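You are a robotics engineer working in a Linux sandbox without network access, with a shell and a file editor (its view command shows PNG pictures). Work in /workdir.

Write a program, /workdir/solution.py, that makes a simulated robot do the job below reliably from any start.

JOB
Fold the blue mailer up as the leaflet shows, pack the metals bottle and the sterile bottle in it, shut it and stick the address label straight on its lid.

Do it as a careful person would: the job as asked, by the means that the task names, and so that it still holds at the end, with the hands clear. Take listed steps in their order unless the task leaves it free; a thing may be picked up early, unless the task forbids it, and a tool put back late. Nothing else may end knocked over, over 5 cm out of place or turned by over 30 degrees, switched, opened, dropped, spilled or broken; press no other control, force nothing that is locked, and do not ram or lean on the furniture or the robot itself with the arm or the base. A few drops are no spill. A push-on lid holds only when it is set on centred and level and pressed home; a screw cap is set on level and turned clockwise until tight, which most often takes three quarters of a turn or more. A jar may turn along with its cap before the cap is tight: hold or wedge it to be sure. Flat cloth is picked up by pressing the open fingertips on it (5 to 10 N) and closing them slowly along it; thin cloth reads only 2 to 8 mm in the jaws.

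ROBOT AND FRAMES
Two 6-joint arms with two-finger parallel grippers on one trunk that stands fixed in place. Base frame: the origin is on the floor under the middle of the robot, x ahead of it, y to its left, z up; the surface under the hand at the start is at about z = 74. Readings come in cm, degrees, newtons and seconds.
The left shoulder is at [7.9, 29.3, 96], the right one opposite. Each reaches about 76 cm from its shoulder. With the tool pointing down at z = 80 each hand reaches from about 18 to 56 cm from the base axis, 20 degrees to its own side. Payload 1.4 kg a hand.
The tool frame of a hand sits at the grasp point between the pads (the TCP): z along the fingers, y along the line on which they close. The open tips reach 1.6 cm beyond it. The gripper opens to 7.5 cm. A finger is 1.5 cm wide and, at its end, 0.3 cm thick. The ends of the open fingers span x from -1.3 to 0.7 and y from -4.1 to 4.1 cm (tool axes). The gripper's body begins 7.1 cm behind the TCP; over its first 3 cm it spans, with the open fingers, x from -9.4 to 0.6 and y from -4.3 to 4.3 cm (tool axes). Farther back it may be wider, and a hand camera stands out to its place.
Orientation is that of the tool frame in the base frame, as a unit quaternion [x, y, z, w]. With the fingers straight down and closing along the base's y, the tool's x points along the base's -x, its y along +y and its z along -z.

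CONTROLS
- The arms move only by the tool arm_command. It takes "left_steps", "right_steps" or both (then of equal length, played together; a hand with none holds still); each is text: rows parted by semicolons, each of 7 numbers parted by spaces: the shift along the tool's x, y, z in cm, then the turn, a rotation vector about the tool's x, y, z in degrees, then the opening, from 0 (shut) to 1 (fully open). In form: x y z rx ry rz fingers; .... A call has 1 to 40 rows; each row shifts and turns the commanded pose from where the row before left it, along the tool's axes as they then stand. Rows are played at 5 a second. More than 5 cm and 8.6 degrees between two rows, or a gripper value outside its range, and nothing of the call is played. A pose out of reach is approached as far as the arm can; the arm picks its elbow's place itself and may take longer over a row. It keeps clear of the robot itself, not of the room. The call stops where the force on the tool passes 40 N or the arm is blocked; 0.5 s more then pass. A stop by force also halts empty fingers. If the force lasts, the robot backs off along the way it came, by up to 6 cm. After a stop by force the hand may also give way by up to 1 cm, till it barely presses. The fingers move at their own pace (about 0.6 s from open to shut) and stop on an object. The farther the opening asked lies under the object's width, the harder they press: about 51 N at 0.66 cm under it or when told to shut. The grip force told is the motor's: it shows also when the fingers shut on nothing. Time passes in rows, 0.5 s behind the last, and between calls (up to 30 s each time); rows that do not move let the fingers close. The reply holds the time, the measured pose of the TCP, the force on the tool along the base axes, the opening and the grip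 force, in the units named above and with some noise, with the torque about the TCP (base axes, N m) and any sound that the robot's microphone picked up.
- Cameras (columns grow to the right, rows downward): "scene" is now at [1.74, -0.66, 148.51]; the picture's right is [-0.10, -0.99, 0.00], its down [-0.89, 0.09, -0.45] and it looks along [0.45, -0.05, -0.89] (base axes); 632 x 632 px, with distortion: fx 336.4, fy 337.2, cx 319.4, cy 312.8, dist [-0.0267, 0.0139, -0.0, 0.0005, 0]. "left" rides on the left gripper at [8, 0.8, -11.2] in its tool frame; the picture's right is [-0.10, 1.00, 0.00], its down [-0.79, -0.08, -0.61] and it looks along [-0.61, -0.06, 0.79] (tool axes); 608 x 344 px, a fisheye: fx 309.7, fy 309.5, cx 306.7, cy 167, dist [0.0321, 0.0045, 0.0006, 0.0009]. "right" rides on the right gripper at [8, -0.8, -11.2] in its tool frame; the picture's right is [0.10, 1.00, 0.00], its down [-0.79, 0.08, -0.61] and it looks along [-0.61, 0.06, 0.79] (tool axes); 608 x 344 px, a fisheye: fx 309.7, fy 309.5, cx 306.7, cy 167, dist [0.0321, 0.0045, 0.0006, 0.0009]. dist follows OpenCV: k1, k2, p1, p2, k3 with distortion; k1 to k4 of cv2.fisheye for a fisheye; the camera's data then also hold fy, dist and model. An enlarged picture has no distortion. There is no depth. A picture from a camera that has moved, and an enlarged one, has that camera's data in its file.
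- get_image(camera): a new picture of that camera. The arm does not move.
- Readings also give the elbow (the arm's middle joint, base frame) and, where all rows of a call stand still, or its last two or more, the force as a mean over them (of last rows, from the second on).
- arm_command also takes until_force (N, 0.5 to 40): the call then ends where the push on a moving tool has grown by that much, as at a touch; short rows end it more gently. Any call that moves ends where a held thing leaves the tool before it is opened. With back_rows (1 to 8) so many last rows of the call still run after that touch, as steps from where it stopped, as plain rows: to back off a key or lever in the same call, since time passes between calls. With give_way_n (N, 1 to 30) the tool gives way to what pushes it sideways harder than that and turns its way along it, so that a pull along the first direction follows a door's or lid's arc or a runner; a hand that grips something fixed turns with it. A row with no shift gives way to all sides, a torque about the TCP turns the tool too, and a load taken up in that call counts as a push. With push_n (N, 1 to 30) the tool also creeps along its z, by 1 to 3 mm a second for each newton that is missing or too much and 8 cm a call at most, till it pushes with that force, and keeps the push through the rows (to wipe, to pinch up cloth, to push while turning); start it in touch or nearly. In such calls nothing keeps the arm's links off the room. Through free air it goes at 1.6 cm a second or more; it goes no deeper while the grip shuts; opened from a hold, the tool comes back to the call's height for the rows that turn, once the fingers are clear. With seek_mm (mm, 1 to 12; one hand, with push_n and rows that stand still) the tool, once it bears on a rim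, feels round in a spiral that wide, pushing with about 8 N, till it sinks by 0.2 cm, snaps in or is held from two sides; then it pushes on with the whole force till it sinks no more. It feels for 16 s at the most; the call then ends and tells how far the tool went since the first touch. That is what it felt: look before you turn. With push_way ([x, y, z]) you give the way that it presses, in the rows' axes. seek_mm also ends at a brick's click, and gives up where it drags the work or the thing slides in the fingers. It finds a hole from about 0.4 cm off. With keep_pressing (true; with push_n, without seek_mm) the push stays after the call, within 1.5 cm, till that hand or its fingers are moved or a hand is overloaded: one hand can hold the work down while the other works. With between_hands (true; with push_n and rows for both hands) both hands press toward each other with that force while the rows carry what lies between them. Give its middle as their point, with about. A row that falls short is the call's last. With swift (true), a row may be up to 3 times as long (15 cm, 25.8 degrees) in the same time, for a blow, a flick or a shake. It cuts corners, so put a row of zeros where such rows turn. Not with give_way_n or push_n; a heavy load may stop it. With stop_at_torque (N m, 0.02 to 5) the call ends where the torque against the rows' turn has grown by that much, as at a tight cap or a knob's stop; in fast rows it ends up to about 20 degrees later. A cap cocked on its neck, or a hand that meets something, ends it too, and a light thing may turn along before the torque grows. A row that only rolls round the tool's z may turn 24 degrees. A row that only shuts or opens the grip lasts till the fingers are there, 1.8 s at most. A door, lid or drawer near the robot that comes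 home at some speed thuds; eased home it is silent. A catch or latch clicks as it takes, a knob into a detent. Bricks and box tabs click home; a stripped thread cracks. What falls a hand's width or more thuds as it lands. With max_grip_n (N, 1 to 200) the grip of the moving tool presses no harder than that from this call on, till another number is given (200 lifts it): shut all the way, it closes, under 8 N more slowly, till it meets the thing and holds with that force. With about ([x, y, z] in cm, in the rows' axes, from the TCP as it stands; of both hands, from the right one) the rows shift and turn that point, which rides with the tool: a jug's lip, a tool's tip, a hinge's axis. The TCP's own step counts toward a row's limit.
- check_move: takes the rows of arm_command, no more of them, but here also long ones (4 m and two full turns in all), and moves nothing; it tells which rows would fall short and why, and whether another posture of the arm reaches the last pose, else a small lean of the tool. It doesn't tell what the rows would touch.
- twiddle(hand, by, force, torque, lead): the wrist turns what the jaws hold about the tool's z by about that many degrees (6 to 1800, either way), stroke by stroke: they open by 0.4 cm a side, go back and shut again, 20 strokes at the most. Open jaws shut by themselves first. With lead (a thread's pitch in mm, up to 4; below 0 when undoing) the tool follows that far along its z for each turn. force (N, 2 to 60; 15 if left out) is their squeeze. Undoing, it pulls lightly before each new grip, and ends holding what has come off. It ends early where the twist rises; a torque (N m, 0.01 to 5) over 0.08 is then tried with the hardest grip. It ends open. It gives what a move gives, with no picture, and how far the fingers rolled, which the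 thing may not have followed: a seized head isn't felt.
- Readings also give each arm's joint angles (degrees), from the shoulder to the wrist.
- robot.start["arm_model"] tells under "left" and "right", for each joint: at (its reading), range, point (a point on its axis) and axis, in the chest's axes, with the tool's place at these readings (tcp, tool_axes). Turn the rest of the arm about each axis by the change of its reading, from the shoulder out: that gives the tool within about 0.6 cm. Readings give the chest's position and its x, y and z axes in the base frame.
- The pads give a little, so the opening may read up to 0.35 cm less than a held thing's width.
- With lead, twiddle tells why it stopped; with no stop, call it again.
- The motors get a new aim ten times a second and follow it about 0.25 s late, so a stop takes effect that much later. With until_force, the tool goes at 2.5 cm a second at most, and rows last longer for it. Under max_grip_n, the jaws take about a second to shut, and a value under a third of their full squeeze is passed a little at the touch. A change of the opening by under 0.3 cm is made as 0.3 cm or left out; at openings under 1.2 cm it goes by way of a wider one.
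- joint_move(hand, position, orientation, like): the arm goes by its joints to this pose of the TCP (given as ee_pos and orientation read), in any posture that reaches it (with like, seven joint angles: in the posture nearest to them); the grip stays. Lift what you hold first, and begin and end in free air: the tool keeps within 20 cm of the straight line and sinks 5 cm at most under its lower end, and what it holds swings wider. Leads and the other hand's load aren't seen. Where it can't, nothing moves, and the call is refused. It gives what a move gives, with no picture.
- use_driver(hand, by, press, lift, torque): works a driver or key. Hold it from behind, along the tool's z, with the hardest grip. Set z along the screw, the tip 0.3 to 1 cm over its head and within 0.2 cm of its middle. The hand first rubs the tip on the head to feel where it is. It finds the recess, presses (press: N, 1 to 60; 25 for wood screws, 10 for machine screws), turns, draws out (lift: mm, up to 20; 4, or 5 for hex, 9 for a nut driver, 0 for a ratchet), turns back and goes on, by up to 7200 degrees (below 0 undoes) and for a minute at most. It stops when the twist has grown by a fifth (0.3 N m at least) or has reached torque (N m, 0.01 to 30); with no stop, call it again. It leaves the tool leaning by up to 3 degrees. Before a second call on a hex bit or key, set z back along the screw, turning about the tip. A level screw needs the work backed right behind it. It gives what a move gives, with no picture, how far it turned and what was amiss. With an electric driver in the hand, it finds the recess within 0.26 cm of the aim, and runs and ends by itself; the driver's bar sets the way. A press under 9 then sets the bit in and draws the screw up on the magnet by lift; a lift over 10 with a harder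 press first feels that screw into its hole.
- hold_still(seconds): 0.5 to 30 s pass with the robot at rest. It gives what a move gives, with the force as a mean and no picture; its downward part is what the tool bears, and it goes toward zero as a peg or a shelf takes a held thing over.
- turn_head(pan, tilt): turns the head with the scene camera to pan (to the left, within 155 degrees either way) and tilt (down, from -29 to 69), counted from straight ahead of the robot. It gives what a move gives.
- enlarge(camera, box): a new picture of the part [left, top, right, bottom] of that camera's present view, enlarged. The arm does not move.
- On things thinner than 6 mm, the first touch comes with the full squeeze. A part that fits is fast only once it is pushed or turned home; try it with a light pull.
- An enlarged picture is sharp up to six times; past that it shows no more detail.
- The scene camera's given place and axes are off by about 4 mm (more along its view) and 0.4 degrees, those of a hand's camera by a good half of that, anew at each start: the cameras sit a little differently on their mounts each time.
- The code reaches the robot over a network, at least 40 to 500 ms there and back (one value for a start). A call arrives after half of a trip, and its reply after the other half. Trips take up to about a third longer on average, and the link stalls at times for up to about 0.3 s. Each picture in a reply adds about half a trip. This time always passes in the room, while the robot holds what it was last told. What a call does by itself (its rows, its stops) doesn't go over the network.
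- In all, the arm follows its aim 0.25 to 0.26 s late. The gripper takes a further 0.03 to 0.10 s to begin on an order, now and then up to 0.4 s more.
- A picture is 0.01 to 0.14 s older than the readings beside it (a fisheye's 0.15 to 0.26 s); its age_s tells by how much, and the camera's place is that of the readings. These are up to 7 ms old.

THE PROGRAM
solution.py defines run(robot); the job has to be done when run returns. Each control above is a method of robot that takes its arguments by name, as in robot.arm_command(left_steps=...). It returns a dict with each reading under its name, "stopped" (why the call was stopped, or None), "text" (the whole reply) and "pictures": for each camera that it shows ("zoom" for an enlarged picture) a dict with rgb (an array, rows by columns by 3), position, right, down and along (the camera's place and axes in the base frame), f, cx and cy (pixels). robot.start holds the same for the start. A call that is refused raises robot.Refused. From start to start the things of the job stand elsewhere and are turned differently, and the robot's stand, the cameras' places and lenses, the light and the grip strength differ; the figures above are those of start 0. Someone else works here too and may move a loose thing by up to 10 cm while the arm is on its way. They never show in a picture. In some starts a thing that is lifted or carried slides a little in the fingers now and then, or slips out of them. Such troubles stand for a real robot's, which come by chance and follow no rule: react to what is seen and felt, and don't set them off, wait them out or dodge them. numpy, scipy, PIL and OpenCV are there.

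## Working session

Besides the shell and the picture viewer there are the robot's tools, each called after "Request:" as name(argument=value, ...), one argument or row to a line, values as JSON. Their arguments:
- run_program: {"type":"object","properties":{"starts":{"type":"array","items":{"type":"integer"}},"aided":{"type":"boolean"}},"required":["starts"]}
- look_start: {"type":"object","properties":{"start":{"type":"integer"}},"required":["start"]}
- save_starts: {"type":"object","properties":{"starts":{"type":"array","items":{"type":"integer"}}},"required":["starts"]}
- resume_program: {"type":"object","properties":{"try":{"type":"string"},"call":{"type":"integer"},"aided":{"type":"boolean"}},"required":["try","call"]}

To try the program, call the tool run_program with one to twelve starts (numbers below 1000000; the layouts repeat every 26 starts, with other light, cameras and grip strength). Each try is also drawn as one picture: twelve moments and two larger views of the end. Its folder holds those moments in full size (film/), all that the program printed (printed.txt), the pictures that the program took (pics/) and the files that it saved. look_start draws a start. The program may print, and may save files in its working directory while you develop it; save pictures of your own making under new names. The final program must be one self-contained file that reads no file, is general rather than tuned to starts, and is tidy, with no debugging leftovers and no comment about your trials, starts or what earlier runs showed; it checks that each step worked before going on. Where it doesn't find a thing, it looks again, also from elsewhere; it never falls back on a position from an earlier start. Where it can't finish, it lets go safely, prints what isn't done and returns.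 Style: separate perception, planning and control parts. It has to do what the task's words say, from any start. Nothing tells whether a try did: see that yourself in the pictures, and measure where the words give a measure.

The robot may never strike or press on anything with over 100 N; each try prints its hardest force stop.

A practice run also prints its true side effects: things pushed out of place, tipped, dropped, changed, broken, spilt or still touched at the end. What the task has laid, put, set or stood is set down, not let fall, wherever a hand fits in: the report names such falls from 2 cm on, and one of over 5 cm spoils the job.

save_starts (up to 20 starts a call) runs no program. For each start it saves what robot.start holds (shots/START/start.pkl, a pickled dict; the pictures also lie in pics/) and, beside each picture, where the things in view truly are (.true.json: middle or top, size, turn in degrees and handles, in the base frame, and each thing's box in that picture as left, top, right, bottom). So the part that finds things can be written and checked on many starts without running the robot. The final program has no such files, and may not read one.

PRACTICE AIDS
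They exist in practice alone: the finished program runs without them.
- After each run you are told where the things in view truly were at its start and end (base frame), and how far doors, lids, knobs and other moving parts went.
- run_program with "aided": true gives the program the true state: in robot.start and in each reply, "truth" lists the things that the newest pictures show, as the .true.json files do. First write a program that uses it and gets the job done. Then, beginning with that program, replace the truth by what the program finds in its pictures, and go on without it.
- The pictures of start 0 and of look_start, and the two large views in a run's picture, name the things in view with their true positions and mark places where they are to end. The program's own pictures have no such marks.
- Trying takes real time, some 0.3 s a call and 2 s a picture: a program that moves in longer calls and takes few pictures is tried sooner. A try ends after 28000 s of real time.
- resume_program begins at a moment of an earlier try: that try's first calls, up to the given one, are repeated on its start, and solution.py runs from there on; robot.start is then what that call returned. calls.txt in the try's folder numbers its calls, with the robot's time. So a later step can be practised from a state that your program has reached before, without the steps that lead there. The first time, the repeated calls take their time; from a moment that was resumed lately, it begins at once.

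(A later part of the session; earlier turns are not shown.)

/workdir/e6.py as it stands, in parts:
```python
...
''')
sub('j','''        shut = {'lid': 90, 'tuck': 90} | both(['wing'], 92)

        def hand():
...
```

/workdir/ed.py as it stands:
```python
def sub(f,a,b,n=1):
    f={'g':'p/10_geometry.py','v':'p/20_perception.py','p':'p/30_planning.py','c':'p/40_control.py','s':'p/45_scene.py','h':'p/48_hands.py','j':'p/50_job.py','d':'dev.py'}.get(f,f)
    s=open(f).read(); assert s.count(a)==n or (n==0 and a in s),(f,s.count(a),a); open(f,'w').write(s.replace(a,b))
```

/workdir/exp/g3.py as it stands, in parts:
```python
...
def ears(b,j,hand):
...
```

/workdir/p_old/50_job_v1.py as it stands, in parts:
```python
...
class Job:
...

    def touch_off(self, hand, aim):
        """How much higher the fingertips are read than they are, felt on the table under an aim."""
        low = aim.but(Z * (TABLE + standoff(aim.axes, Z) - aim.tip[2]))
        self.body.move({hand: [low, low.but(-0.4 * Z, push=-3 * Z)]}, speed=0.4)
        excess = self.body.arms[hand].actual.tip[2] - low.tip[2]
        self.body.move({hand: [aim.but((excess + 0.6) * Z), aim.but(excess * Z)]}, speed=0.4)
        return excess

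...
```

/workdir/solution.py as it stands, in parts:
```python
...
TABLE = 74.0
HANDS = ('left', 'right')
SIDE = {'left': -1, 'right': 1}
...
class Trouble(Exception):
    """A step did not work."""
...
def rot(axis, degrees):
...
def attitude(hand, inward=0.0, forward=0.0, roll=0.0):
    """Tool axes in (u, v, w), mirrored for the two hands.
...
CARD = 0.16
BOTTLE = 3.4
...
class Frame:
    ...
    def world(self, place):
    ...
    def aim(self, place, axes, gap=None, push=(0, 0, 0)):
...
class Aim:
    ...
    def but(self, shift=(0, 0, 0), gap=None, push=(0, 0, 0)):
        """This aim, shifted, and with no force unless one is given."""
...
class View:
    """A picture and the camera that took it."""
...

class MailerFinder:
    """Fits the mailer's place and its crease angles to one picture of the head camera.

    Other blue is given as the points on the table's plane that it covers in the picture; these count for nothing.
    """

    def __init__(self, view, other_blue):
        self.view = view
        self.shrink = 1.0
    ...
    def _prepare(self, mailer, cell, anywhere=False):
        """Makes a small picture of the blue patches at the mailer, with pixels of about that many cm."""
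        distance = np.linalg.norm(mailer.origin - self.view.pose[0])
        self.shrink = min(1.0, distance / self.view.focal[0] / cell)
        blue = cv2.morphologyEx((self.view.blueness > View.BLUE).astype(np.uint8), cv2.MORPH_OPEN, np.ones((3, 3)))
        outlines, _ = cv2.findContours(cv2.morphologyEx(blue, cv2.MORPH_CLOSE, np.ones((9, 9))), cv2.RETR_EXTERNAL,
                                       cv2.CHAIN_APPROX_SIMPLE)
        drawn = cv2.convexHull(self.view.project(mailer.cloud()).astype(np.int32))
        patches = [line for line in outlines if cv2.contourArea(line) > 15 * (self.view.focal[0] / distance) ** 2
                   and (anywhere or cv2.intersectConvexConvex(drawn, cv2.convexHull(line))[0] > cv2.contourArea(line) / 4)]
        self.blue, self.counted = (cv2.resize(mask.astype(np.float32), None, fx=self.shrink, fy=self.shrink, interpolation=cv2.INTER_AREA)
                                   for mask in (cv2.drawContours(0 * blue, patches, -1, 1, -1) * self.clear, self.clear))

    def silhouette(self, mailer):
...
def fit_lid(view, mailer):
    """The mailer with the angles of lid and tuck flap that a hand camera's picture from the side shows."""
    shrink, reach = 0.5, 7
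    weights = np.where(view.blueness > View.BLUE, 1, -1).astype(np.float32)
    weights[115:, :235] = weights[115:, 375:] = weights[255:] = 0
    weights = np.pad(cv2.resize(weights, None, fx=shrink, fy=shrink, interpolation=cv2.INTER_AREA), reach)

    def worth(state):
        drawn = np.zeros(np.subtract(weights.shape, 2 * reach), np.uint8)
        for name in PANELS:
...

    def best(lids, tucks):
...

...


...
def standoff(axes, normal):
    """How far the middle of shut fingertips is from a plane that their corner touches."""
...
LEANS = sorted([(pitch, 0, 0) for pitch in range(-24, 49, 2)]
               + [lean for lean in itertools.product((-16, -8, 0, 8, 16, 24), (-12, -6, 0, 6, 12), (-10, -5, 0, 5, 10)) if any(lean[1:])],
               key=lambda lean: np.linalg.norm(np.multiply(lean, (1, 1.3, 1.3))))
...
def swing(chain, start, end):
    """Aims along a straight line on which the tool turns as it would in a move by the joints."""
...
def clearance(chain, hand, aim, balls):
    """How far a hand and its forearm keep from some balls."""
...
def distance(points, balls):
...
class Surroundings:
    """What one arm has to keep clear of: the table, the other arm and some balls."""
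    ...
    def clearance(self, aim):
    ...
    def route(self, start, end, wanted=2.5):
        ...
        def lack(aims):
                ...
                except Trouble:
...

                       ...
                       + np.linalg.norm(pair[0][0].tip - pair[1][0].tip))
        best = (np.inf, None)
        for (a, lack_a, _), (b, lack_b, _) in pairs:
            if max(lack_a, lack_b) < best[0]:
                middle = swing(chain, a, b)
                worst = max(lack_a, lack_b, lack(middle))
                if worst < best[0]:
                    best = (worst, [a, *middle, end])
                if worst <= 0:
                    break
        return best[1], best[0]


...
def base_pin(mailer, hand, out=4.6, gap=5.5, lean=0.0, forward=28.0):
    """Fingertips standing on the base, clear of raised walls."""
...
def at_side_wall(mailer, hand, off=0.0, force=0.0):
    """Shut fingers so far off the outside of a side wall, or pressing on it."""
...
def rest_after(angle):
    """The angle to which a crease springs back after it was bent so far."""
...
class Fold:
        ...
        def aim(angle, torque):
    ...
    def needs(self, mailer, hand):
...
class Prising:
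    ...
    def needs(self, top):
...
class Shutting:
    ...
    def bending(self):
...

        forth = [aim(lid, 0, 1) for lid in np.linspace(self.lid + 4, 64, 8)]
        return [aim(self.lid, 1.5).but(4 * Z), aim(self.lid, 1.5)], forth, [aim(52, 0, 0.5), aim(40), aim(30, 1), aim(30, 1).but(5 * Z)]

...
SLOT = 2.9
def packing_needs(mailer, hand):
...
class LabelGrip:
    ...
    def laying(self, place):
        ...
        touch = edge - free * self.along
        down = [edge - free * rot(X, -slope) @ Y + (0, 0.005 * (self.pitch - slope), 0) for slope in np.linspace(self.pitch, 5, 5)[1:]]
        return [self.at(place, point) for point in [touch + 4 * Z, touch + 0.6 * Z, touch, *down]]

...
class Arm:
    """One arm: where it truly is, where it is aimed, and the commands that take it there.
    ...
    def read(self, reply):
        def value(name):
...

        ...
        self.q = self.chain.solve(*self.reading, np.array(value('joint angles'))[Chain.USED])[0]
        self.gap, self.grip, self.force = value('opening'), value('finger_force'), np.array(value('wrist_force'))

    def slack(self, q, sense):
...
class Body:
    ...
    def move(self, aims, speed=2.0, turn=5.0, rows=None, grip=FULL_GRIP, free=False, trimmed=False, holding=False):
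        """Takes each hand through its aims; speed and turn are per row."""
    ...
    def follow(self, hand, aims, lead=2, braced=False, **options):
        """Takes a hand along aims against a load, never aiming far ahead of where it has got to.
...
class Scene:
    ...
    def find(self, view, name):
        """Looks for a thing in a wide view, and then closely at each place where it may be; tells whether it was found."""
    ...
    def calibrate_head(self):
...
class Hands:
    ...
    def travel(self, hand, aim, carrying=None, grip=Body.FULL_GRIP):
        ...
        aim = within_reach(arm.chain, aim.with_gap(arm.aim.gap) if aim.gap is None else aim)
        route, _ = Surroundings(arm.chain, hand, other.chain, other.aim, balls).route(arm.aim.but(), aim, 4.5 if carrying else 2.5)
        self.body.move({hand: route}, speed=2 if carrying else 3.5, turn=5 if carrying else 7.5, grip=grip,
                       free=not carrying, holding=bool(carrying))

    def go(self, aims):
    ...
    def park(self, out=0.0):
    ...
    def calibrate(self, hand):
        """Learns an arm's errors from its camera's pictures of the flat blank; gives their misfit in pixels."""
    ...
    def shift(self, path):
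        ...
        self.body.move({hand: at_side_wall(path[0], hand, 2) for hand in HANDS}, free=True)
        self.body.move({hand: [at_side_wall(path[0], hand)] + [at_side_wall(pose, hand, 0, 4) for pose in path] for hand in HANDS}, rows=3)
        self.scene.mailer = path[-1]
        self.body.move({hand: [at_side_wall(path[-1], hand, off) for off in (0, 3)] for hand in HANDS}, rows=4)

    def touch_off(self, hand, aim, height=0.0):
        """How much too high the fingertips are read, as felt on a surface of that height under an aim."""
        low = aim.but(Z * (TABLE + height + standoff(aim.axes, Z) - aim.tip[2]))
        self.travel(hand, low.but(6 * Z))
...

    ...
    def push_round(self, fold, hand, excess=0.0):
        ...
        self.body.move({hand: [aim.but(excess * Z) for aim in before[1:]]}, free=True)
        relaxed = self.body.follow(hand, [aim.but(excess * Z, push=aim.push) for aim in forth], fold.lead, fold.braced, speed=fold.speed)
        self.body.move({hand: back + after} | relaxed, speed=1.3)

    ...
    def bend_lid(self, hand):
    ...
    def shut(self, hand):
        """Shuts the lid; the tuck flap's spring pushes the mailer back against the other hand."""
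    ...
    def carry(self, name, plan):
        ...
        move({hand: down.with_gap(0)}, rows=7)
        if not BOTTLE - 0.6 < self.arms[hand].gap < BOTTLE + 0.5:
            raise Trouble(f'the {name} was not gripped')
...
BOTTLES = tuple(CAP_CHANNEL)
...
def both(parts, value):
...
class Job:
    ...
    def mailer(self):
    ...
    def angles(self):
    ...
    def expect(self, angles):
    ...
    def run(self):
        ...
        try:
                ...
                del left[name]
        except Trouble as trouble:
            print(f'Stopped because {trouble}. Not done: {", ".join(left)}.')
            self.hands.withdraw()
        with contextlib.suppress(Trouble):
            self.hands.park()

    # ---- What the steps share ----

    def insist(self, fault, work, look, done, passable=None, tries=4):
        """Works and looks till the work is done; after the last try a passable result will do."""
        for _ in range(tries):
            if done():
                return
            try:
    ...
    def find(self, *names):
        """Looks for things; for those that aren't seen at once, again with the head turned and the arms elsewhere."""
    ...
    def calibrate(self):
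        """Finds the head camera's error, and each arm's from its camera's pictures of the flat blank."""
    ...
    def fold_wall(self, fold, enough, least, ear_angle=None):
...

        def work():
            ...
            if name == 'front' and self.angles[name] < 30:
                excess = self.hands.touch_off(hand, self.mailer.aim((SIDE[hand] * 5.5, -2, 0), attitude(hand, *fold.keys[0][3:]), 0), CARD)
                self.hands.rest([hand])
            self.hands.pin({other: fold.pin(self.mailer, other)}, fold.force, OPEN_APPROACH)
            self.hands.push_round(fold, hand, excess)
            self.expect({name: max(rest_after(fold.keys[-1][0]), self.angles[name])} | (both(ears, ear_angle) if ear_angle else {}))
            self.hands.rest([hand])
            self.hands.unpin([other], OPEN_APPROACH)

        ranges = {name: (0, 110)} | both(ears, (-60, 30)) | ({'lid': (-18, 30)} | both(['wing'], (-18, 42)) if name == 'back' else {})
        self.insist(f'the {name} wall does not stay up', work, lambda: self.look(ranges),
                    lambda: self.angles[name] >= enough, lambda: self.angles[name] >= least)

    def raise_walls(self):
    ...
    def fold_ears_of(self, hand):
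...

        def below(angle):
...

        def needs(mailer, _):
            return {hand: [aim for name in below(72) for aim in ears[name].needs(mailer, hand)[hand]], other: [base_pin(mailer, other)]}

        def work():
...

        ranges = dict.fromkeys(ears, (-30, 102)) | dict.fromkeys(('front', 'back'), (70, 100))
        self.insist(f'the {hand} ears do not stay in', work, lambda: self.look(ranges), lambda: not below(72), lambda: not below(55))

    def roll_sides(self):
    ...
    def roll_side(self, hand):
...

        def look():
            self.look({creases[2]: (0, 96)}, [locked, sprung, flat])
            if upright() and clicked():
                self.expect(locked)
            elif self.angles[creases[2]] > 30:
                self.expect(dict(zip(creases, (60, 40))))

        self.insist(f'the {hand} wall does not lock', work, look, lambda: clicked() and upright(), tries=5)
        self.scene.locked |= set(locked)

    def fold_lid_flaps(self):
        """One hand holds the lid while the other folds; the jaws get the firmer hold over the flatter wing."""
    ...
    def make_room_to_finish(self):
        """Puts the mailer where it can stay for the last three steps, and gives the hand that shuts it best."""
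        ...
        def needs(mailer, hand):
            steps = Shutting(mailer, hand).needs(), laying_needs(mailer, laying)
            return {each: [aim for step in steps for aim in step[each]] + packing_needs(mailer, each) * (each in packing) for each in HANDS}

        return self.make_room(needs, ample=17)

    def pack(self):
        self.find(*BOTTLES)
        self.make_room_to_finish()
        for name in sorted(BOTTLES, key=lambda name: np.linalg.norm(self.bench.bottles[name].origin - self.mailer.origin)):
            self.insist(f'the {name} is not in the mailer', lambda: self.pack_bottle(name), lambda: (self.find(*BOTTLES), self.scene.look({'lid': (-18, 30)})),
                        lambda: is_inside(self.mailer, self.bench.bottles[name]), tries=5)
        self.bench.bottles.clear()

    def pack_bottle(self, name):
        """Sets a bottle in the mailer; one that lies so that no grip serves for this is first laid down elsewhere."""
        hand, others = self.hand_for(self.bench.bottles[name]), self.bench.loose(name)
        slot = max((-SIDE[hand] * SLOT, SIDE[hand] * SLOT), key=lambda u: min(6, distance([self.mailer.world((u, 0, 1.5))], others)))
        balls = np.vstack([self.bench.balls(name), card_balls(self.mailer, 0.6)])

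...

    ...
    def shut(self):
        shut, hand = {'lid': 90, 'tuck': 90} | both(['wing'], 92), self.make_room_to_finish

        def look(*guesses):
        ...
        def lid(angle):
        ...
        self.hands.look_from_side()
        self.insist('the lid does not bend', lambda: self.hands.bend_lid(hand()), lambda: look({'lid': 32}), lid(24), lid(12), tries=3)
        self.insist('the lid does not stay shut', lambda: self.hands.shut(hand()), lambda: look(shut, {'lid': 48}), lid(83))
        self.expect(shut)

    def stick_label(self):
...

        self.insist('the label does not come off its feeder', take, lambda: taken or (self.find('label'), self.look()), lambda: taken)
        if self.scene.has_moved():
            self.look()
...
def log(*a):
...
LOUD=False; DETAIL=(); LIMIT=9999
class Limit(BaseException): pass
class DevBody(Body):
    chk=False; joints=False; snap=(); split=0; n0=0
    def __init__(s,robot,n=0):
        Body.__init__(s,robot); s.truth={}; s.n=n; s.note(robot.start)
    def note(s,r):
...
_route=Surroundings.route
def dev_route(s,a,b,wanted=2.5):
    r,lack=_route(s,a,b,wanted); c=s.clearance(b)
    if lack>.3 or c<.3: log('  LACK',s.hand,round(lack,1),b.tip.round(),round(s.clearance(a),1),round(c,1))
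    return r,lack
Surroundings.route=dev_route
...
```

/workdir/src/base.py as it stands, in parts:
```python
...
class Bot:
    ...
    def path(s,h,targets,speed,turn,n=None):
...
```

```bash
cd /workdir && python3 - <<'E'
exec(open('ed.py').read())
sub('c',"""        self.gap, self.grip, self.force = value('opening'), value('finger_force'), np.array(value('wrist_force'))
""","""        self.gap = value('opening')
""")
sub('d',"class Limit(BaseException): pass\n","""class Limit(BaseException): pass
_read=Arm.read
def dev_read(s,r): _read(s,r); s.grip=r[s.hand+'_finger_force']; s.force=np.array(r[s.hand+'_wrist_force'])
Arm.read=dev_read
""")
sub('h',"""        route, _ = Surroundings(arm.chain, hand, other.chain, other.aim, balls).route(arm.aim.but(), aim, 4.5 if carrying else 2.5)
        self.body.move({hand: route}, speed=2 if carrying else 3.5, turn=5 if carrying else 7.5, grip=grip,
                       free=not carrying, holding=bool(carrying))
""","""        surroundings = Surroundings(arm.chain, hand, other.chain, other.aim, balls)
        clear, speed, turn = (4.5, 2, 5) if carrying else (2.5, 3.5, 7.5)
        for _ in range(3):
            route = surroundings.route(arm.aim.but(), aim, clear)
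            self.body.move({hand: route}, speed, turn, grip=grip, free=not carrying, holding=bool(carrying))
            if np.linalg.norm(arm.aim.tip - aim.tip) < 3:
                return
        raise Trouble(f'the {hand} arm does not get through')
""")
sub('p',"""        best = (np.inf, None)
        for (a, lack_a, _), (b, lack_b, _) in pairs:
            if max(lack_a, lack_b) < best[0]:
                middle = swing(chain, a, b)
                worst = max(lack_a, lack_b, lack(middle))
                if worst < best[0]:
                    best = (worst, [a, *middle, end])
                if worst <= 0:
                    break
        return best[1], best[0]
""","""        least, best = np.inf, [end]
        for (a, lack_a, _), (b, lack_b, _) in pairs:
            if max(lack_a, lack_b) < least:
                middle = swing(chain, a, b)
                worst = max(lack_a, lack_b, lack(middle))
                if worst < least:
                    least, best = worst, [a, *middle, end]
                if worst <= 0:
                    break
        return best
""")
sub('d',"""    r,lack=_route(s,a,b,wanted); c=s.clearance(b)
    if lack>.3 or c<.3: log('  LACK',s.hand,round(lack,1),b.tip.round(),round(s.clearance(a),1),round(c,1))
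    return r,lack""","""    r=_route(s,a,b,wanted); c=s.clearance(b); ca=s.clearance(a); m=min(map(s.clearance,r))
    if m<min(ca,c,1.5)-.3 or c<.3: log('  LACK',s.hand,round(m,1),b.tip.round(),round(ca,1),round(c,1))
    return r""")
sub('h',"BOTTLE - 0.6 < self.arms[hand].gap < BOTTLE + 0.5","BOTTLE - 0.6 < self.arms[hand].gap < BOTTLE + 1")
# long lines
sub('v',"""        self.blue, self.counted = (cv2.resize(mask.astype(np.float32), None, fx=self.shrink, fy=self.shrink, interpolation=cv2.INTER_AREA)
                                   for mask in (cv2.drawContours(0 * blue, patches, -1, 1, -1) * self.clear, self.clear))
""","""        self.blue = shrunk(cv2.drawContours(0 * blue, patches, -1, 1, -1) * self.clear, self.shrink)
        self.counted = shrunk(self.clear, self.shrink)
""")
sub('v',"""class MailerFinder:""","""def shrunk(image, scale):
    return cv2.resize(image.astype(np.float32), None, fx=scale, fy=scale, interpolation=cv2.INTER_AREA)


class MailerFinder:""")
sub('v',"""    weights = np.where(view.blueness > View.BLUE, 1, -1).astype(np.float32)
    weights[115:, :235] = weights[115:, 375:] = weights[255:] = 0
    weights = np.pad(cv2.resize(weights, None, fx=shrink, fy=shrink, interpolation=cv2.INTER_AREA), reach)
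""","""    weights = np.where(view.blueness > View.BLUE, 1, -1)
    for gripper in (np.s_[115:, :235], np.s_[115:, 375:], np.s_[255:]):
        weights[gripper] = 0
    weights = np.pad(shrunk(weights, shrink), reach)
""")
sub('p',"""               + [lean for lean in itertools.product((-16, -8, 0, 8, 16, 24), (-12, -6, 0, 6, 12), (-10, -5, 0, 5, 10)) if any(lean[1:])],""",
"""               + [lean for lean in itertools.product(range(-16, 25, 8), range(-12, 13, 6), range(-10, 11, 5)) if any(lean[1:])],""")
sub('p',"""        return [aim(self.lid, 1.5).but(4 * Z), aim(self.lid, 1.5)], forth, [aim(52, 0, 0.5), aim(40), aim(30, 1), aim(30, 1).but(5 * Z)]""",
"""        back = [aim(52, 0, 0.5), aim(40), aim(30, 1), aim(30, 1).but(5 * Z)]
        return [aim(self.lid, 1.5).but(4 * Z), aim(self.lid, 1.5)], forth, back""")
sub('p',"""        down = [edge - free * rot(X, -slope) @ Y + (0, 0.005 * (self.pitch - slope), 0) for slope in np.linspace(self.pitch, 5, 5)[1:]]""",
"""        slopes = np.linspace(self.pitch, 5, 5)[1:]
        down = [edge - free * rot(X, -slope) @ Y + (0, 0.005 * (self.pitch - slope), 0) for slope in slopes]""")
sub('h',"""        self.body.move({hand: [at_side_wall(path[0], hand)] + [at_side_wall(pose, hand, 0, 4) for pose in path] for hand in HANDS}, rows=3)""",
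"""        self.body.move({hand: [at_side_wall(path[0], hand)] + [at_side_wall(pose, hand, 0, 4) for pose in path]
                        for hand in HANDS}, rows=3)""")
sub('h',"""        relaxed = self.body.follow(hand, [aim.but(excess * Z, push=aim.push) for aim in forth], fold.lead, fold.braced, speed=fold.speed)""",
"""        forth = [aim.but(excess * Z, push=aim.push) for aim in forth]
        relaxed = self.body.follow(hand, forth, fold.lead, fold.braced, speed=fold.speed)""")
sub('j',"""                excess = self.hands.touch_off(hand, self.mailer.aim((SIDE[hand] * 5.5, -2, 0), attitude(hand, *fold.keys[0][3:]), 0), CARD)
""","""                on_base = self.mailer.aim((SIDE[hand] * 5.5, -2, 0), attitude(hand, *fold.keys[0][3:]), 0)
                excess = self.hands.touch_off(hand, on_base)
""")
sub('h',"""    def touch_off(self, hand, aim, height=0.0):
        \"\"\"How much too high the fingertips are read, as felt on a surface of that height under an aim.\"\"\"
        low = aim.but(Z * (TABLE + height + standoff(aim.axes, Z) - aim.tip[2]))""","""    def touch_off(self, hand, aim):
        \"\"\"How much too high the fingertips are read, as felt on the flat card under an aim.\"\"\"
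        low = aim.but(Z * (TABLE + CARD + standoff(aim.axes, Z) - aim.tip[2]))""")
sub('j',"""            self.expect({name: max(rest_after(fold.keys[-1][0]), self.angles[name])} | (both(ears, ear_angle) if ear_angle else {}))
""","""            self.expect({name: max(rest_after(fold.keys[-1][0]), self.angles[name])})
            self.expect(both(ears, ear_angle) if ear_angle else {})
""")
sub('j',"""            return {hand: [aim for name in below(72) for aim in ears[name].needs(mailer, hand)[hand]], other: [base_pin(mailer, other)]}""",
"""            return {hand: [aim for name in below(72) for aim in ears[name].needs(mailer, hand)[hand]],
                    other: [base_pin(mailer, other)]}""")
sub('j',"""        self.insist(f'the {hand} ears do not stay in', work, lambda: self.look(ranges), lambda: not below(72), lambda: not below(55))""",
"""        self.insist(f'the {hand} ears do not stay in', work, lambda: self.look(ranges),
                    lambda: not below(72), lambda: not below(55))""")
sub('j',"""            return {each: [aim for step in steps for aim in step[each]] + packing_needs(mailer, each) * (each in packing) for each in HANDS}""",
"""            return {each: [aim for step in steps for aim in step[each]] + packing_needs(mailer, each) * (each in packing)
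                    for each in HANDS}""")
sub('j',"""    def pack(self):
        self.find(*BOTTLES)
""","""    def pack(self):
        def look():
            self.find(*BOTTLES)
            self.scene.look({'lid': (-18, 30)})

        self.find(*BOTTLES)
""")
sub('j',"""lambda: self.pack_bottle(name), lambda: (self.find(*BOTTLES), self.scene.look({'lid': (-18, 30)})),
""","""lambda: self.pack_bottle(name), look,
""")
sub('j',"""        slot = max((-SIDE[hand] * SLOT, SIDE[hand] * SLOT), key=lambda u: min(6, distance([self.mailer.world((u, 0, 1.5))], others)))""",
"""        slot = max((-SIDE[hand] * SLOT, SIDE[hand] * SLOT),
                   key=lambda u: min(6, distance([self.mailer.world((u, 0, 1.5))], others)))""")
sub('j',"""        shut, hand = {'lid': 90, 'tuck': 90} | both(['wing'], 92), self.make_room_to_finish
""","""        shut = {'lid': 90, 'tuck': 90} | both(['wing'], 92)
""")
sub('j',"""        self.insist('the lid does not bend', lambda: self.hands.bend_lid(hand()), lambda: look({'lid': 32}), lid(24), lid(12), tries=3)
        self.insist('the lid does not stay shut', lambda: self.hands.shut(hand()), lambda: look(shut, {'lid': 48}), lid(83))
""","""        self.insist('the lid does not bend', lambda: self.hands.bend_lid(self.make_room_to_finish()),
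                    lambda: look({'lid': 32}), lid(24), lid(12), tries=3)
        self.insist('the lid does not stay shut', lambda: self.hands.shut(self.make_room_to_finish()),
                    lambda: look(shut, {'lid': 48}), lid(83))
""")
sub('j',"""        self.insist('the label does not come off its feeder', take, lambda: taken or (self.find('label'), self.look()), lambda: taken)
""","""        def look():
            if not taken:
                self.find('label')
                self.look()

        self.insist('the label does not come off its feeder', take, look, lambda: taken)
""")
sub('j',"""        self.hands.park()
        self.scene.look()
        self.scene.calibrate_head()
        for hand in HANDS:
            misfits = []
            self.insist(f'the {hand} camera does not find the blank', lambda: misfits.append(self.hands.calibrate(hand)),
                        lambda: (self.hands.park(), self.scene.look()), lambda: min(misfits, default=9) < 1.0,
                        lambda: bool(misfits), tries=3)
""","""        def look():
            self.hands.park()
            self.scene.look()

        look()
        self.scene.calibrate_head()
        for hand in HANDS:
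            misfits = []
            self.insist(f'the {hand} camera does not find the blank', lambda: misfits.append(self.hands.calibrate(hand)), look,
                        lambda: any(misfit < 1.0 for misfit in misfits), lambda: bool(misfits), tries=3)
""")
sub('j',"""        except Trouble as trouble:
            print(""","""        except Exception as trouble:
            print(""")
E
cat p/[0-9]*.py > solution.py && python3 -c "
import ast;s=open('solution.py').read();ast.parse(s);print([(i+1,len(l)) for i,l in enumerate(s.splitlines()) if len(l)>132])" && python3 -m pyflakes solution.py 2>&1 | head
```

```text
[(2616, 134)]
python3.13: No module named pyflakes
```

```bash
cd /workdir && sed -n 2616p solution.py && python3 - <<'E'
exec(open('ed.py').read())
sub('j',"""        ranges = {name: (0, 110)} | both(ears, (-60, 30)) | ({'lid': (-18, 30)} | both(['wing'], (-18, 42)) if name == 'back' else {})
""","""        ranges = {name: (0, 110)} | both(ears, (-60, 30))
        if name == 'back':
            ranges |= {'lid': (-18, 30)} | both(['wing'], (-18, 42))
""")
E
cat p/[0-9]*.py > solution.py && python3 -c "import solution" && cp -r p p_131
```

```text
        ranges = {name: (0, 110)} | both(ears, (-60, 30)) | ({'lid': (-18, 30)} | both(['wing'], (-18, 42)) if name == 'back' else {})
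```

Request:
run_program(
  starts=[208,209,210,211,212,213,214,215,216,217,218,219],
  aided=false,
)

```text
start 208: the program ran to its end; ended at 1615 s after 697 calls; force stops 0; side effects: none; picture: runs/131_start208/film.png
truly, at the start (base frame, cm): blue mailer middle [49.7, -5.7, 74.1], turned 129.0 degrees; metals bottle middle [36.6, 24.2, 75.7], turned 110.0 degrees; blue mailer inside top [49.4, -6.0, 74.2], turned 129.0 degrees; sterile bottle middle [46.5, 24.4, 75.7], turned -51.0 degrees; address label middle [41.4, -35.8, 81.5], turned -98.0 degrees; blue mailer right inner wall middle [38.6, 7.9, 74.1], turned to 0.0 degrees (shut 90.0, open 0.0); blue mailer right lid wing middle [30.8, -7.4, 74.1], turned to 0.0 degrees (shut 90.0, open 0.0); blue mailer tuck flap middle [31.9, -20.1, 74.1], turned to -0.0 degrees (shut 90.0, open 0.0); blue mailer lid middle [37.6, -15.5, 74.1], turned to -0.0 degrees (shut 90.0, open 0.0); blue mailer right wall top middle [40.3, 5.8, 74.1], turned to 0.0 degrees (shut 90.0, open 0.0); blue mailer right outer wall middle [42.1, 3.7, 74.1], turned to 0.0 degrees (shut 90.0, open 0.0); blue mailer right front ear middle [48.3, 8.1, 74.1], turned to -0.0 degrees (shut 90.0, open 0.0); blue mailer right back ear middle [36.4, -1.5, 74.1], turned to 0.0 degrees (shut 90.0, open 0.0); blue mailer back wall middle [43.6, -10.7, 74.1], turned to -0.0 degrees (shut 90.0, open 0.0); blue mailer left lid wing middle [44.1, -23.8, 74.1], turned to 0.0 degrees (shut 90.0, open 0.0); blue mailer left back ear middle [51.0, -19.6, 74.1], turned to 0.0 degrees (shut 90.0, open 0.0)
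truly, at the end (base frame, cm): blue mailer middle [42.0, 7.9, 74.1], turned -95.0 degrees; sterile bottle middle [42.3, 10.9, 75.9], turned -95.0 degrees; address label middle [42.1, 5.7, 79.0], turned -95.0 degrees; label feeder middle [45.7, -36.3, 77.7], turned -98.0 degrees; blue mailer left wall top middle [42.8, 17.3, 79.1], turned to 87.7 degrees (shut 90.0, open 0.0); blue mailer left front ear middle [39.8, 17.5, 76.5], turned to 89.5 degrees (shut 90.0, open 0.0); blue mailer left outer wall middle [42.8, 17.5, 76.6], turned to 89.5 degrees (shut 90.0, open 0.0); blue mailer left lid wing middle [42.6, 16.6, 77.1], turned to 92.9 degrees (shut 90.0, open 0.0); blue mailer left inner wall middle [42.7, 17.0, 76.7], turned to 91.4 degrees (shut 90.0, open 0.0); blue mailer front wall middle [36.7, 8.4, 76.6], turned to 89.4 degrees (shut 90.0, open 0.0); blue mailer tuck flap middle [36.9, 8.4, 76.5], turned to 88.2 degrees (shut 90.0, open 0.0); blue mailer lid middle [42.0, 7.9, 78.9], turned to 91.2 degrees (shut 90.0, open 0.0)
truly, parts that move: blue mailer right inner wall turns from 90 (shut) to 0 (open) degrees: 0 at the start, 0 to 121.5 on the way, 94 at the end; blue mailer right lid wing turns from 90 (shut) to 0 (open) degrees: 0 at the start, 0 to 172 on the way, 101.6 at the end; blue mailer tuck flap turns from 90 (shut) to 0 (open) degrees: -0 at the start, -1.3 to 118.6 on the way, 88.2 at the end; blue mailer lid turns from 90 (shut) to 0 (open) degrees: -0 at the start, -2.1 to 91.4 on the way, 91.2 at the end; blue mailer right wall top turns from 90 (shut) to 0 (open) degrees: 0 at the start, 0 to 87.2 on the way, 85.2 at the end; blue mailer right outer wall turns from 90 (shut) to 0 (open) degrees: 0 at the start, 0 to 90.6 on the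 way, 89.5 at the end; blue mailer right front ear turns from 90 (shut) to 0 (open) degrees: -0 at the start, -34.9 to 153.4 on the way, 89.5 at the end; blue mailer right back ear turns from 90 (shut) to 0 (open) degrees: 0 at the start, -43.3 to 144.2 on the way, 89.5 at the end

start 209: the program ran to its end; ended at 2539 s after 993 calls; force stops 0; side effects: none; picture: runs/131_start209/film.png
truly, at the start (base frame, cm): blue mailer middle [45.6, -7.4, 74.1], turned -111.0 degrees; metals bottle middle [53.3, 21.8, 75.7], turned -35.0 degrees; blue mailer inside top [46.0, -7.6, 74.2], turned -111.0 degrees; sterile bottle middle [62.7, 16.3, 75.7], turned -4.0 degrees; address label middle [58.2, -35.3, 81.5], turned -103.0 degrees; blue mailer right front ear middle [34.2, -15.5, 74.1], turned to -0.0 degrees (shut 90.0, open 0.0); blue mailer right wall top middle [40.2, -21.2, 74.1], turned to 0.0 degrees (shut 90.0, open 0.0); blue mailer right inner wall middle [39.2, -23.7, 74.1], turned to 0.0 degrees (shut 90.0, open 0.0); blue mailer right outer wall middle [41.2, -18.7, 74.1], turned to 0.0 degrees (shut 90.0, open 0.0); blue mailer right back ear middle [48.5, -21.0, 74.1], turned to 0.0 degrees (shut 90.0, open 0.0); blue mailer front wall middle [38.4, -4.6, 74.1], turned to 0.0 degrees (shut 90.0, open 0.0); blue mailer back wall middle [52.9, -10.3, 74.1], turned to -0.0 degrees (shut 90.0, open 0.0); blue mailer right lid wing middle [56.3, -23.0, 74.1], turned to 0.0 degrees (shut 90.0, open 0.0); blue mailer lid middle [60.0, -13.1, 74.1], turned to -0.0 degrees (shut 90.0, open 0.0); blue mailer left front ear middle [42.7, 6.2, 74.1], turned to -0.0 degrees (shut 90.0, open 0.0); blue mailer left outer wall middle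 [50.0, 3.8, 74.1], turned to -0.0 degrees (shut 90.0, open 0.0)
truly, at the end (base frame, cm): blue mailer middle [41.3, -3.6, 74.1], turned -87.0 degrees; address label middle [41.4, -6.0, 79.0], turned -87.0 degrees; blue mailer right wall top middle [41.8, -13.0, 79.1], turned to 85.1 degrees (shut 90.0, open 0.0); blue mailer right front ear middle [38.8, -13.2, 76.5], turned to 89.5 degrees (shut 90.0, open 0.0); blue mailer right outer wall middle [41.8, -13.2, 76.6], turned to 89.5 degrees (shut 90.0, open 0.0); blue mailer right inner wall middle [41.8, -12.7, 76.7], turned to 94.1 degrees (shut 90.0, open 0.0); blue mailer right lid wing middle [41.6, -12.1, 77.1], turned to 98.8 degrees (shut 90.0, open 0.0); blue mailer left wall top middle [40.7, 5.7, 79.1], turned to 95.4 degrees (shut 90.0, open 0.0); label feeder middle [62.4, -36.3, 77.7], turned -103.0 degrees; blue mailer left front ear middle [37.7, 5.5, 76.5], turned to 89.5 degrees (shut 90.0, open 0.0); blue mailer left outer wall middle [40.7, 5.9, 76.6], turned to 89.5 degrees (shut 90.0, open 0.0); blue mailer front wall middle [35.9, -4.0, 76.6], turned to 89.3 degrees (shut 90.0, open 0.0); blue mailer tuck flap middle [36.1, -4.0, 76.5], turned to 88.5 degrees (shut 90.0, open 0.0); blue mailer left inner wall middle [40.7, 5.4, 76.6], turned to 83.8 degrees (shut 90.0, open 0.0); blue mailer left lid wing middle [40.6, 4.9, 77.1], turned to 95.4 degrees (shut 90.0, open 0.0); blue mailer lid middle [41.3, -3.6, 78.9], turned to 91.0 degrees (shut 90.0, open 0.0)
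truly, parts that move: blue mailer right front ear turns from 90 (shut) to 0 (open) degrees: -0 at the start, -63.9 to 150.4 on the way, 89.5 at the end; blue mailer right wall top turns from 90 (shut) to 0 (open) degrees: 0 at the start, 0 to 87.9 on the way, 85.1 at the end; blue mailer right inner wall turns from 90 (shut) to 0 (open) degrees: 0 at the start, 0 to 125.8 on the way, 94.1 at the end; blue mailer right outer wall turns from 90 (shut) to 0 (open) degrees: 0 at the start, -1 to 90.6 on the way, 89.5 at the end; blue mailer right back ear turns from 90 (shut) to 0 (open) degrees: 0 at the start, -38.1 to 147.8 on the way, 89.5 at the end; blue mailer front wall turns from 90 (shut) to 0 (open) degrees: 0 at the start, 0 to 160.3 on the way, 89.3 at the end; blue mailer back wall turns from 90 (shut) to 0 (open) degrees: -0 at the start, -0.2 to 156.4 on the way, 91.2 at the end; blue mailer right lid wing turns from 90 (shut) to 0 (open) degrees: 0 at the start, -0.3 to 172 on the way, 98.8 at the end

start 210: the program ran to its end; ended at 1284 s after 627 calls; force stops 0; side effects: none; picture: runs/131_start210/film.png
truly, at the start (base frame, cm): blue mailer middle [39.0, -13.9, 74.1], turned -94.0 degrees; metals bottle middle [41.4, 19.5, 75.7], turned -75.0 degrees; blue mailer inside top [39.4, -13.9, 74.2], turned -94.0 degrees; sterile bottle middle [54.9, 20.7, 75.7], turned -139.0 degrees; address label middle [55.4, -36.9, 81.5], turned -125.0 degrees; blue mailer right front ear middle [30.6, -25.0, 74.1], turned to -0.0 degrees (shut 90.0, open 0.0); blue mailer right outer wall middle [38.2, -26.0, 74.1], turned to 0.0 degrees (shut 90.0, open 0.0); blue mailer right wall top middle [38.0, -28.7, 74.1], turned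 to 0.0 degrees (shut 90.0, open 0.0); blue mailer right inner wall middle [37.8, -31.4, 74.1], turned to 0.0 degrees (shut 90.0, open 0.0); blue mailer front wall middle [31.3, -13.3, 74.1], turned to 0.0 degrees (shut 90.0, open 0.0); blue mailer right back ear middle [45.8, -26.1, 74.1], turned to 0.0 degrees (shut 90.0, open 0.0); blue mailer back wall middle [46.8, -14.5, 74.1], turned to -0.0 degrees (shut 90.0, open 0.0); blue mailer left front ear middle [32.3, -1.8, 74.1], turned to -0.0 degrees (shut 90.0, open 0.0); blue mailer right lid wing middle [53.9, -25.6, 74.1], turned to 0.0 degrees (shut 90.0, open 0.0); blue mailer left outer wall middle [39.9, -1.8, 74.1], turned to 0.0 degrees (shut 90.0, open 0.0); blue mailer lid middle [54.5, -15.0, 74.1], turned to -0.0 degrees (shut 90.0, open 0.0)
truly, at the end (base frame, cm): blue mailer middle [40.5, 8.7, 74.1], turned -89.0 degrees; metals bottle middle [40.3, 5.8, 75.9], turned -89.0 degrees; sterile bottle middle [39.1, 11.5, 75.9], turned -89.0 degrees; address label middle [40.7, 6.4, 79.0], turned -89.0 degrees; blue mailer left wall top middle [40.3, 18.1, 79.1], turned to 93.5 degrees (shut 90.0, open 0.0); blue mailer left front ear middle [37.2, 18.0, 76.5], turned to 89.5 degrees (shut 90.0, open 0.0); blue mailer left outer wall middle [40.3, 18.3, 76.6], turned to 89.5 degrees (shut 90.0, open 0.0); blue mailer left lid wing middle [40.2, 17.4, 77.1], turned to 92.2 degrees (shut 90.0, open 0.0); blue mailer left inner wall middle [40.3, 17.8, 76.6], turned to 85.7 degrees (shut 90.0, open 0.0); blue mailer front wall middle [35.1, 8.6, 76.6], turned to 89.4 degrees (shut 90.0, open 0.0); blue mailer tuck flap middle [35.4, 8.6, 76.5], turned to 88.0 degrees (shut 90.0, open 0.0); blue mailer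 lid middle [40.5, 8.7, 78.9], turned to 91.5 degrees (shut 90.0, open 0.0); label feeder middle [58.9, -39.4, 77.7], turned -125.0 degrees; blue mailer back wall middle [45.7, 8.8, 76.6], turned to 90.8 degrees (shut 90.0, open 0.0)
truly, parts that move: blue mailer right front ear turns from 90 (shut) to 0 (open) degrees: -0 at the start, -54.3 to 152.5 on the way, 89.5 at the end; blue mailer right outer wall turns from 90 (shut) to 0 (open) degrees: 0 at the start, -0.1 to 90.6 on the way, 89.5 at the end; blue mailer right wall top turns from 90 (shut) to 0 (open) degrees: 0 at the start, 0 to 90.7 on the way, 86.2 at the end; blue mailer right inner wall turns from 90 (shut) to 0 (open) degrees: 0 at the start, 0 to 125.4 on the way, 93 at the end; blue mailer front wall turns from 90 (shut) to 0 (open) degrees: 0 at the start, 0 to 156.2 on the way, 89.4 at the end; blue mailer right back ear turns from 90 (shut) to 0 (open) degrees: 0 at the start, -33.2 to 146.3 on the way, 89.5 at the end; blue mailer back wall turns from 90 (shut) to 0 (open) degrees: -0 at the start, -0.2 to 154.8 on the way, 90.8 at the end; blue mailer left front ear turns from 90 (shut) to 0 (open) degrees: -0 at the start, -54.3 to 144.1 on the way, 89.5 at the end

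start 211: the program ran to its end; ended at 1637 s after 743 calls; force stops 0; side effects: none; picture: runs/131_start211/film.png
truly, at the start (base frame, cm): blue mailer middle [46.2, -5.0, 74.1], turned 95.0 degrees; metals bottle middle [33.2, 21.1, 75.7], turned -41.0 degrees; blue mailer inside top [45.8, -5.0, 74.2], turned 95.0 degrees; sterile bottle middle [43.4, 32.2, 75.7], turned 148.0 degrees; address label middle [32.9, -32.7, 81.5], turned -109.0 degrees; blue mailer left lid wing middle [31.5, -16.9, 74.1], turned to 0.0 degrees (shut 90.0, open 0.0); blue mailer lid middle [30.8, -6.3, 74.1], turned to -0.0 degrees (shut 90.0, open 0.0); blue mailer right lid wing middle [29.7, 4.2, 74.1], turned to 0.0 degrees (shut 90.0, open 0.0); blue mailer left back ear middle [39.6, -17.2, 74.1], turned to 0.0 degrees (shut 90.0, open 0.0); blue mailer tuck flap middle [23.5, -6.9, 74.1], turned to -0.0 degrees (shut 90.0, open 0.0); blue mailer right back ear middle [37.6, 6.0, 74.1], turned to 0.0 degrees (shut 90.0, open 0.0); blue mailer back wall middle [38.5, -5.6, 74.1], turned to -0.0 degrees (shut 90.0, open 0.0); blue mailer right inner wall middle [44.7, 12.5, 74.1], turned to 0.0 degrees (shut 90.0, open 0.0); blue mailer right wall top middle [45.0, 9.8, 74.1], turned to 0.0 degrees (shut 90.0, open 0.0); blue mailer right outer wall middle [45.2, 7.1, 74.1], turned to 0.0 degrees (shut 90.0, open 0.0); blue mailer left outer wall middle [47.3, -17.0, 74.1], turned to 0.0 degrees (shut 90.0, open 0.0)
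truly, at the end (base frame, cm): blue mailer middle [41.7, -2.5, 74.1], turned -96.0 degrees; address label middle [41.1, -4.4, 79.0], turned -96.0 degrees; label feeder middle [37.0, -34.1, 77.7], turned -109.0 degrees; blue mailer right wall top middle [40.7, -11.8, 79.1], turned to 90.9 degrees (shut 90.0, open 0.0); blue mailer right front ear middle [37.7, -11.5, 76.5], turned to 89.5 degrees (shut 90.0, open 0.0); blue mailer right outer wall middle [40.7, -12.1, 76.6], turned to 89.5 degrees (shut 90.0, open 0.0); blue mailer right inner wall middle [40.8, -11.5, 76.6], turned to 88.3 degrees (shut 90.0, open 0.0); blue mailer right lid wing middle [40.7, -10.9, 77.1], turned to 97.9 degrees (shut 90.0, open 0.0); blue mailer left wall top middle [42.6, 6.8, 79.1], turned to 85.7 degrees (shut 90.0, open 0.0); blue mailer left front ear middle [39.6, 7.1, 76.5], turned to 89.5 degrees (shut 90.0, open 0.0); blue mailer left outer wall middle [42.6, 7.1, 76.6], turned to 89.5 degrees (shut 90.0, open 0.0); blue mailer left inner wall middle [42.6, 6.5, 76.7], turned to 93.4 degrees (shut 90.0, open 0.0); blue mailer left lid wing middle [42.4, 6.2, 77.1], turned to 92.2 degrees (shut 90.0, open 0.0)
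truly, parts that move: blue mailer left lid wing turns from 90 (shut) to 0 (open) degrees: 0 at the start, 0 to 172 on the way, 92.2 at the end; blue mailer lid turns from 90 (shut) to 0 (open) degrees: -0 at the start, -7.4 to 91 on the way, 91 at the end; blue mailer right lid wing turns from 90 (shut) to 0 (open) degrees: 0 at the start, 0 to 172 on the way, 97.9 at the end; blue mailer left back ear turns from 90 (shut) to 0 (open) degrees: 0 at the start, -29.1 to 140.3 on the way, 89.5 at the end; blue mailer tuck flap turns from 90 (shut) to 0 (open) degrees: -0 at the start, -0.4 to 128 on the way, 88.5 at the end; blue mailer right back ear turns from 90 (shut) to 0 (open) degrees: 0 at the start, -28.3 to 143.6 on the way, 89.5 at the end; blue mailer back wall turns from 90 (shut) to 0 (open) degrees: -0 at the start, -0.3 to 154 on the way, 91.3 at the end; blue mailer right inner wall turns from 90 (shut) to 0 (open) degrees: 0 at the start, 0 to 111.8 on the way, 88.3 at the end

start 212: the program ran to its end; ended at 1380 s after 688 calls; force stops 0; side effects: none; picture: runs/131_start212/film.png
truly, at the start (base frame, cm): blue mailer middle [49.1, -1.5, 74.1], turned -63.0 degrees; metals bottle middle [40.4, 31.6, 75.7], turned -50.0 degrees; blue mailer inside top [49.5, -1.3, 74.2], turned -63.0 degrees; sterile bottle middle [60.6, 31.9, 75.7], turned -68.0 degrees; address label middle [36.5, -35.7, 81.5], turned -75.0 degrees; blue mailer front wall middle [42.2, -5.0, 74.1], turned to 0.0 degrees (shut 90.0, open 0.0); blue mailer left front ear middle [37.0, 5.4, 74.1], turned to -0.0 degrees (shut 90.0, open 0.0); blue mailer right front ear middle [47.6, -15.3, 74.1], turned to -0.0 degrees (shut 90.0, open 0.0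); blue mailer left outer wall middle [43.6, 9.3, 74.1], turned to 0.0 degrees (shut 90.0, open 0.0); blue mailer left wall top middle [42.3, 11.7, 74.1], turned to -0.0 degrees (shut 90.0, open 0.0); label feeder middle [40.6, -34.6, 77.7], turned -75.0 degrees; blue mailer left inner wall middle [41.1, 14.1, 74.1], turned to 0.0 degrees (shut 90.0, open 0.0); blue mailer right outer wall middle [54.6, -12.2, 74.1], turned to -0.0 degrees (shut 90.0, open 0.0); blue mailer right wall top middle [55.9, -14.6, 74.1], turned to 0.0 degrees (shut 90.0, open 0.0); blue mailer back wall middle [56.1, 2.1, 74.1], turned to 0.0 degrees (shut 90.0, open 0.0); blue mailer left back ear middle [50.6, 12.4, 74.1], turned to 0.0 degrees (shut 90.0, open 0.0)
truly, at the end (base frame, cm): blue mailer middle [42.8, 8.9, 74.1], turned -91.0 degrees; metals bottle middle [44.2, 5.7, 75.9], turned -92.0 degrees; blue mailer inside top [43.2, 8.9, 74.2], turned -91.0 degrees; sterile bottle middle [44.0, 11.4, 75.9], turned -90.0 degrees; address label middle [43.2, 6.6, 79.0], turned -92.0 degrees; label feeder middle [40.6, -34.6, 77.7], turned -75.0 degrees; blue mailer left wall top middle [43.0, 18.3, 79.1], turned to 95.0 degrees (shut 90.0, open 0.0); blue mailer left front ear middle [39.9, 18.3, 76.5], turned to 89.5 degrees (shut 90.0, open 0.0); blue mailer left outer wall middle [43.0, 18.5, 76.6], turned to 89.5 degrees (shut 90.0, open 0.0); blue mailer left inner wall middle [43.0, 18.0, 76.6], turned to 84.2 degrees (shut 90.0, open 0.0); blue mailer left lid wing middle [42.8, 17.2, 77.1], turned to 103.3 degrees (shut 90.0, open 0.0); blue mailer front wall middle [37.5, 9.0, 76.6], turned to 89.3 degrees (shut 90.0, open 0.0); blue mailer tuck flap middle [37.7, 9.0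, 76.5], turned to 88.4 degrees (shut 90.0, open 0.0); blue mailer lid middle [42.8, 8.9, 78.9], turned to 91.1 degrees (shut 90.0, open 0.0)
truly, parts that move: blue mailer front wall turns from 90 (shut) to 0 (open) degrees: 0 at the start, 0 to 162.6 on the way, 89.3 at the end; blue mailer left front ear turns from 90 (shut) to 0 (open) degrees: -0 at the start, -72.4 to 157.1 on the way, 89.5 at the end; blue mailer right front ear turns from 90 (shut) to 0 (open) degrees: -0 at the start, -72.4 to 153.3 on the way, 89.5 at the end; blue mailer left outer wall turns from 90 (shut) to 0 (open) degrees: 0 at the start, -7 to 90.5 on the way, 89.5 at the end; blue mailer left wall top turns from 90 (shut) to 0 (open) degrees: -0 at the start, -1.3 to 102.8 on the way, 95 at the end; blue mailer left inner wall turns from 90 (shut) to 0 (open) degrees: 0 at the start, 0 to 109.7 on the way, 84.2 at the end; blue mailer right outer wall turns from 90 (shut) to 0 (open) degrees: -0 at the start, -1 to 90.6 on the way, 89.5 at the end; blue mailer right wall top turns from 90 (shut) to 0 (open) degrees: 0 at the start, 0 to 86.3 on the way, 82.4 at the end

start 213: the program ran to its end; ended at 1532 s after 677 calls; force stops 0; side effects: none; picture: runs/131_start213/film.png
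truly, at the start (base frame, cm): blue mailer middle [44.2, -9.9, 74.1], turned 21.0 degrees; metals bottle middle [63.3, 6.9, 75.7], turned 6.0 degrees; blue mailer inside top [44.1, -9.5, 74.2], turned 21.0 degrees; sterile bottle middle [50.4, 18.4, 75.7], turned 141.0 degrees; address label middle [41.7, -38.7, 81.5], turned -121.0 degrees; blue mailer left front ear middle [36.2, -21.2, 74.1], turned to -0.0 degrees (shut 90.0, open 0.0); blue mailer left wall top middle [30.4, -15.3, 74.1], turned to 0.0 degrees (shut 90.0, open 0.0); blue mailer left outer wall middle [32.9, -14.3, 74.1], turned to -0.0 degrees (shut 90.0, open 0.0); blue mailer left inner wall middle [27.9, -16.3, 74.1], turned to 0.0 degrees (shut 90.0, open 0.0); blue mailer front wall middle [47.0, -17.1, 74.1], turned to 0.0 degrees (shut 90.0, open 0.0); blue mailer left back ear middle [30.6, -7.0, 74.1], turned to 0.0 degrees (shut 90.0, open 0.0); label feeder middle [45.3, -40.9, 77.7], turned -121.0 degrees; blue mailer back wall middle [41.4, -2.6, 74.1], turned to -0.0 degrees (shut 90.0, open 0.0); blue mailer left lid wing middle [28.6, 0.9, 74.1], turned to 0.0 degrees (shut 90.0, open 0.0); blue mailer right front ear middle [57.8, -12.8, 74.1], turned to -0.0 degrees (shut 90.0, open 0.0); blue mailer lid middle [38.6, 4.5, 74.1], turned to -0.0 degrees (shut 90.0, open 0.0)
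truly, at the end (base frame, cm): blue mailer middle [41.0, 8.9, 74.1], turned -91.0 degrees; metals bottle middle [41.3, 6.1, 75.9], turned 89.0 degrees; sterile bottle middle [41.3, 12.0, 75.9], turned 90.0 degrees; address label middle [41.0, 6.9, 79.0], turned -92.0 degrees; label feeder middle [45.3, -40.9, 77.7], turned -121.0 degrees; blue mailer left wall top middle [41.2, 18.3, 79.1], turned to 88.1 degrees (shut 90.0, open 0.0); blue mailer left front ear middle [38.2, 18.4, 76.5], turned to 89.5 degrees (shut 90.0, open 0.0); blue mailer left outer wall middle [41.2, 18.6, 76.6], turned to 89.5 degrees (shut 90.0, open 0.0); blue mailer left lid wing middle [41.1, 17.6, 77.1], turned to 92.3 degrees (shut 90.0, open 0.0); blue mailer left inner wall middle [41.2, 18.0, 76.7], turned to 91.1 degrees (shut 90.0, open 0.0); blue mailer front wall middle [35.6, 9.1, 76.6], turned to 89.3 degrees (shut 90.0, open 0.0); blue mailer tuck flap middle [35.8, 9.1, 76.5], turned to 88.4 degrees (shut 90.0, open 0.0); blue mailer lid middle [41.0, 8.9, 78.9], turned to 91.1 degrees (shut 90.0, open 0.0); blue mailer back wall middle [46.2, 8.8, 76.6], turned to 91.2 degrees (shut 90.0, open 0.0)
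truly, parts that move: blue mailer left front ear turns from 90 (shut) to 0 (open) degrees: -0 at the start, -39.1 to 145.3 on the way, 89.5 at the end; blue mailer left wall top turns from 90 (shut) to 0 (open) degrees: 0 at the start, -1.1 to 103.9 on the way, 88.1 at the end; blue mailer left outer wall turns from 90 (shut) to 0 (open) degrees: -0 at the start, -4.6 to 90.5 on the way, 89.5 at the end; blue mailer left inner wall turns from 90 (shut) to 0 (open) degrees: 0 at the start, 0 to 106.5 on the way, 91.1 at the end; blue mailer front wall turns from 90 (shut) to 0 (open) degrees: 0 at the start, 0 to 152.3 on the way, 89.3 at the end; blue mailer left back ear turns from 90 (shut) to 0 (open) degrees: 0 at the start, -26.9 to 140 on the way, 89.5 at the end; blue mailer back wall turns from 90 (shut) to 0 (open) degrees: -0 at the start, -0.1 to 152.9 on the way, 91.2 at the end; blue mailer left lid wing turns from 90 (shut) to 0 (open) degrees: 0 at the start, 0 to 172 on the way, 92.3 at the end

start 214: the program ran to its end; ended at 1499 s after 686 calls; force stops 0; side effects: none; picture: runs/131_start214/film.png
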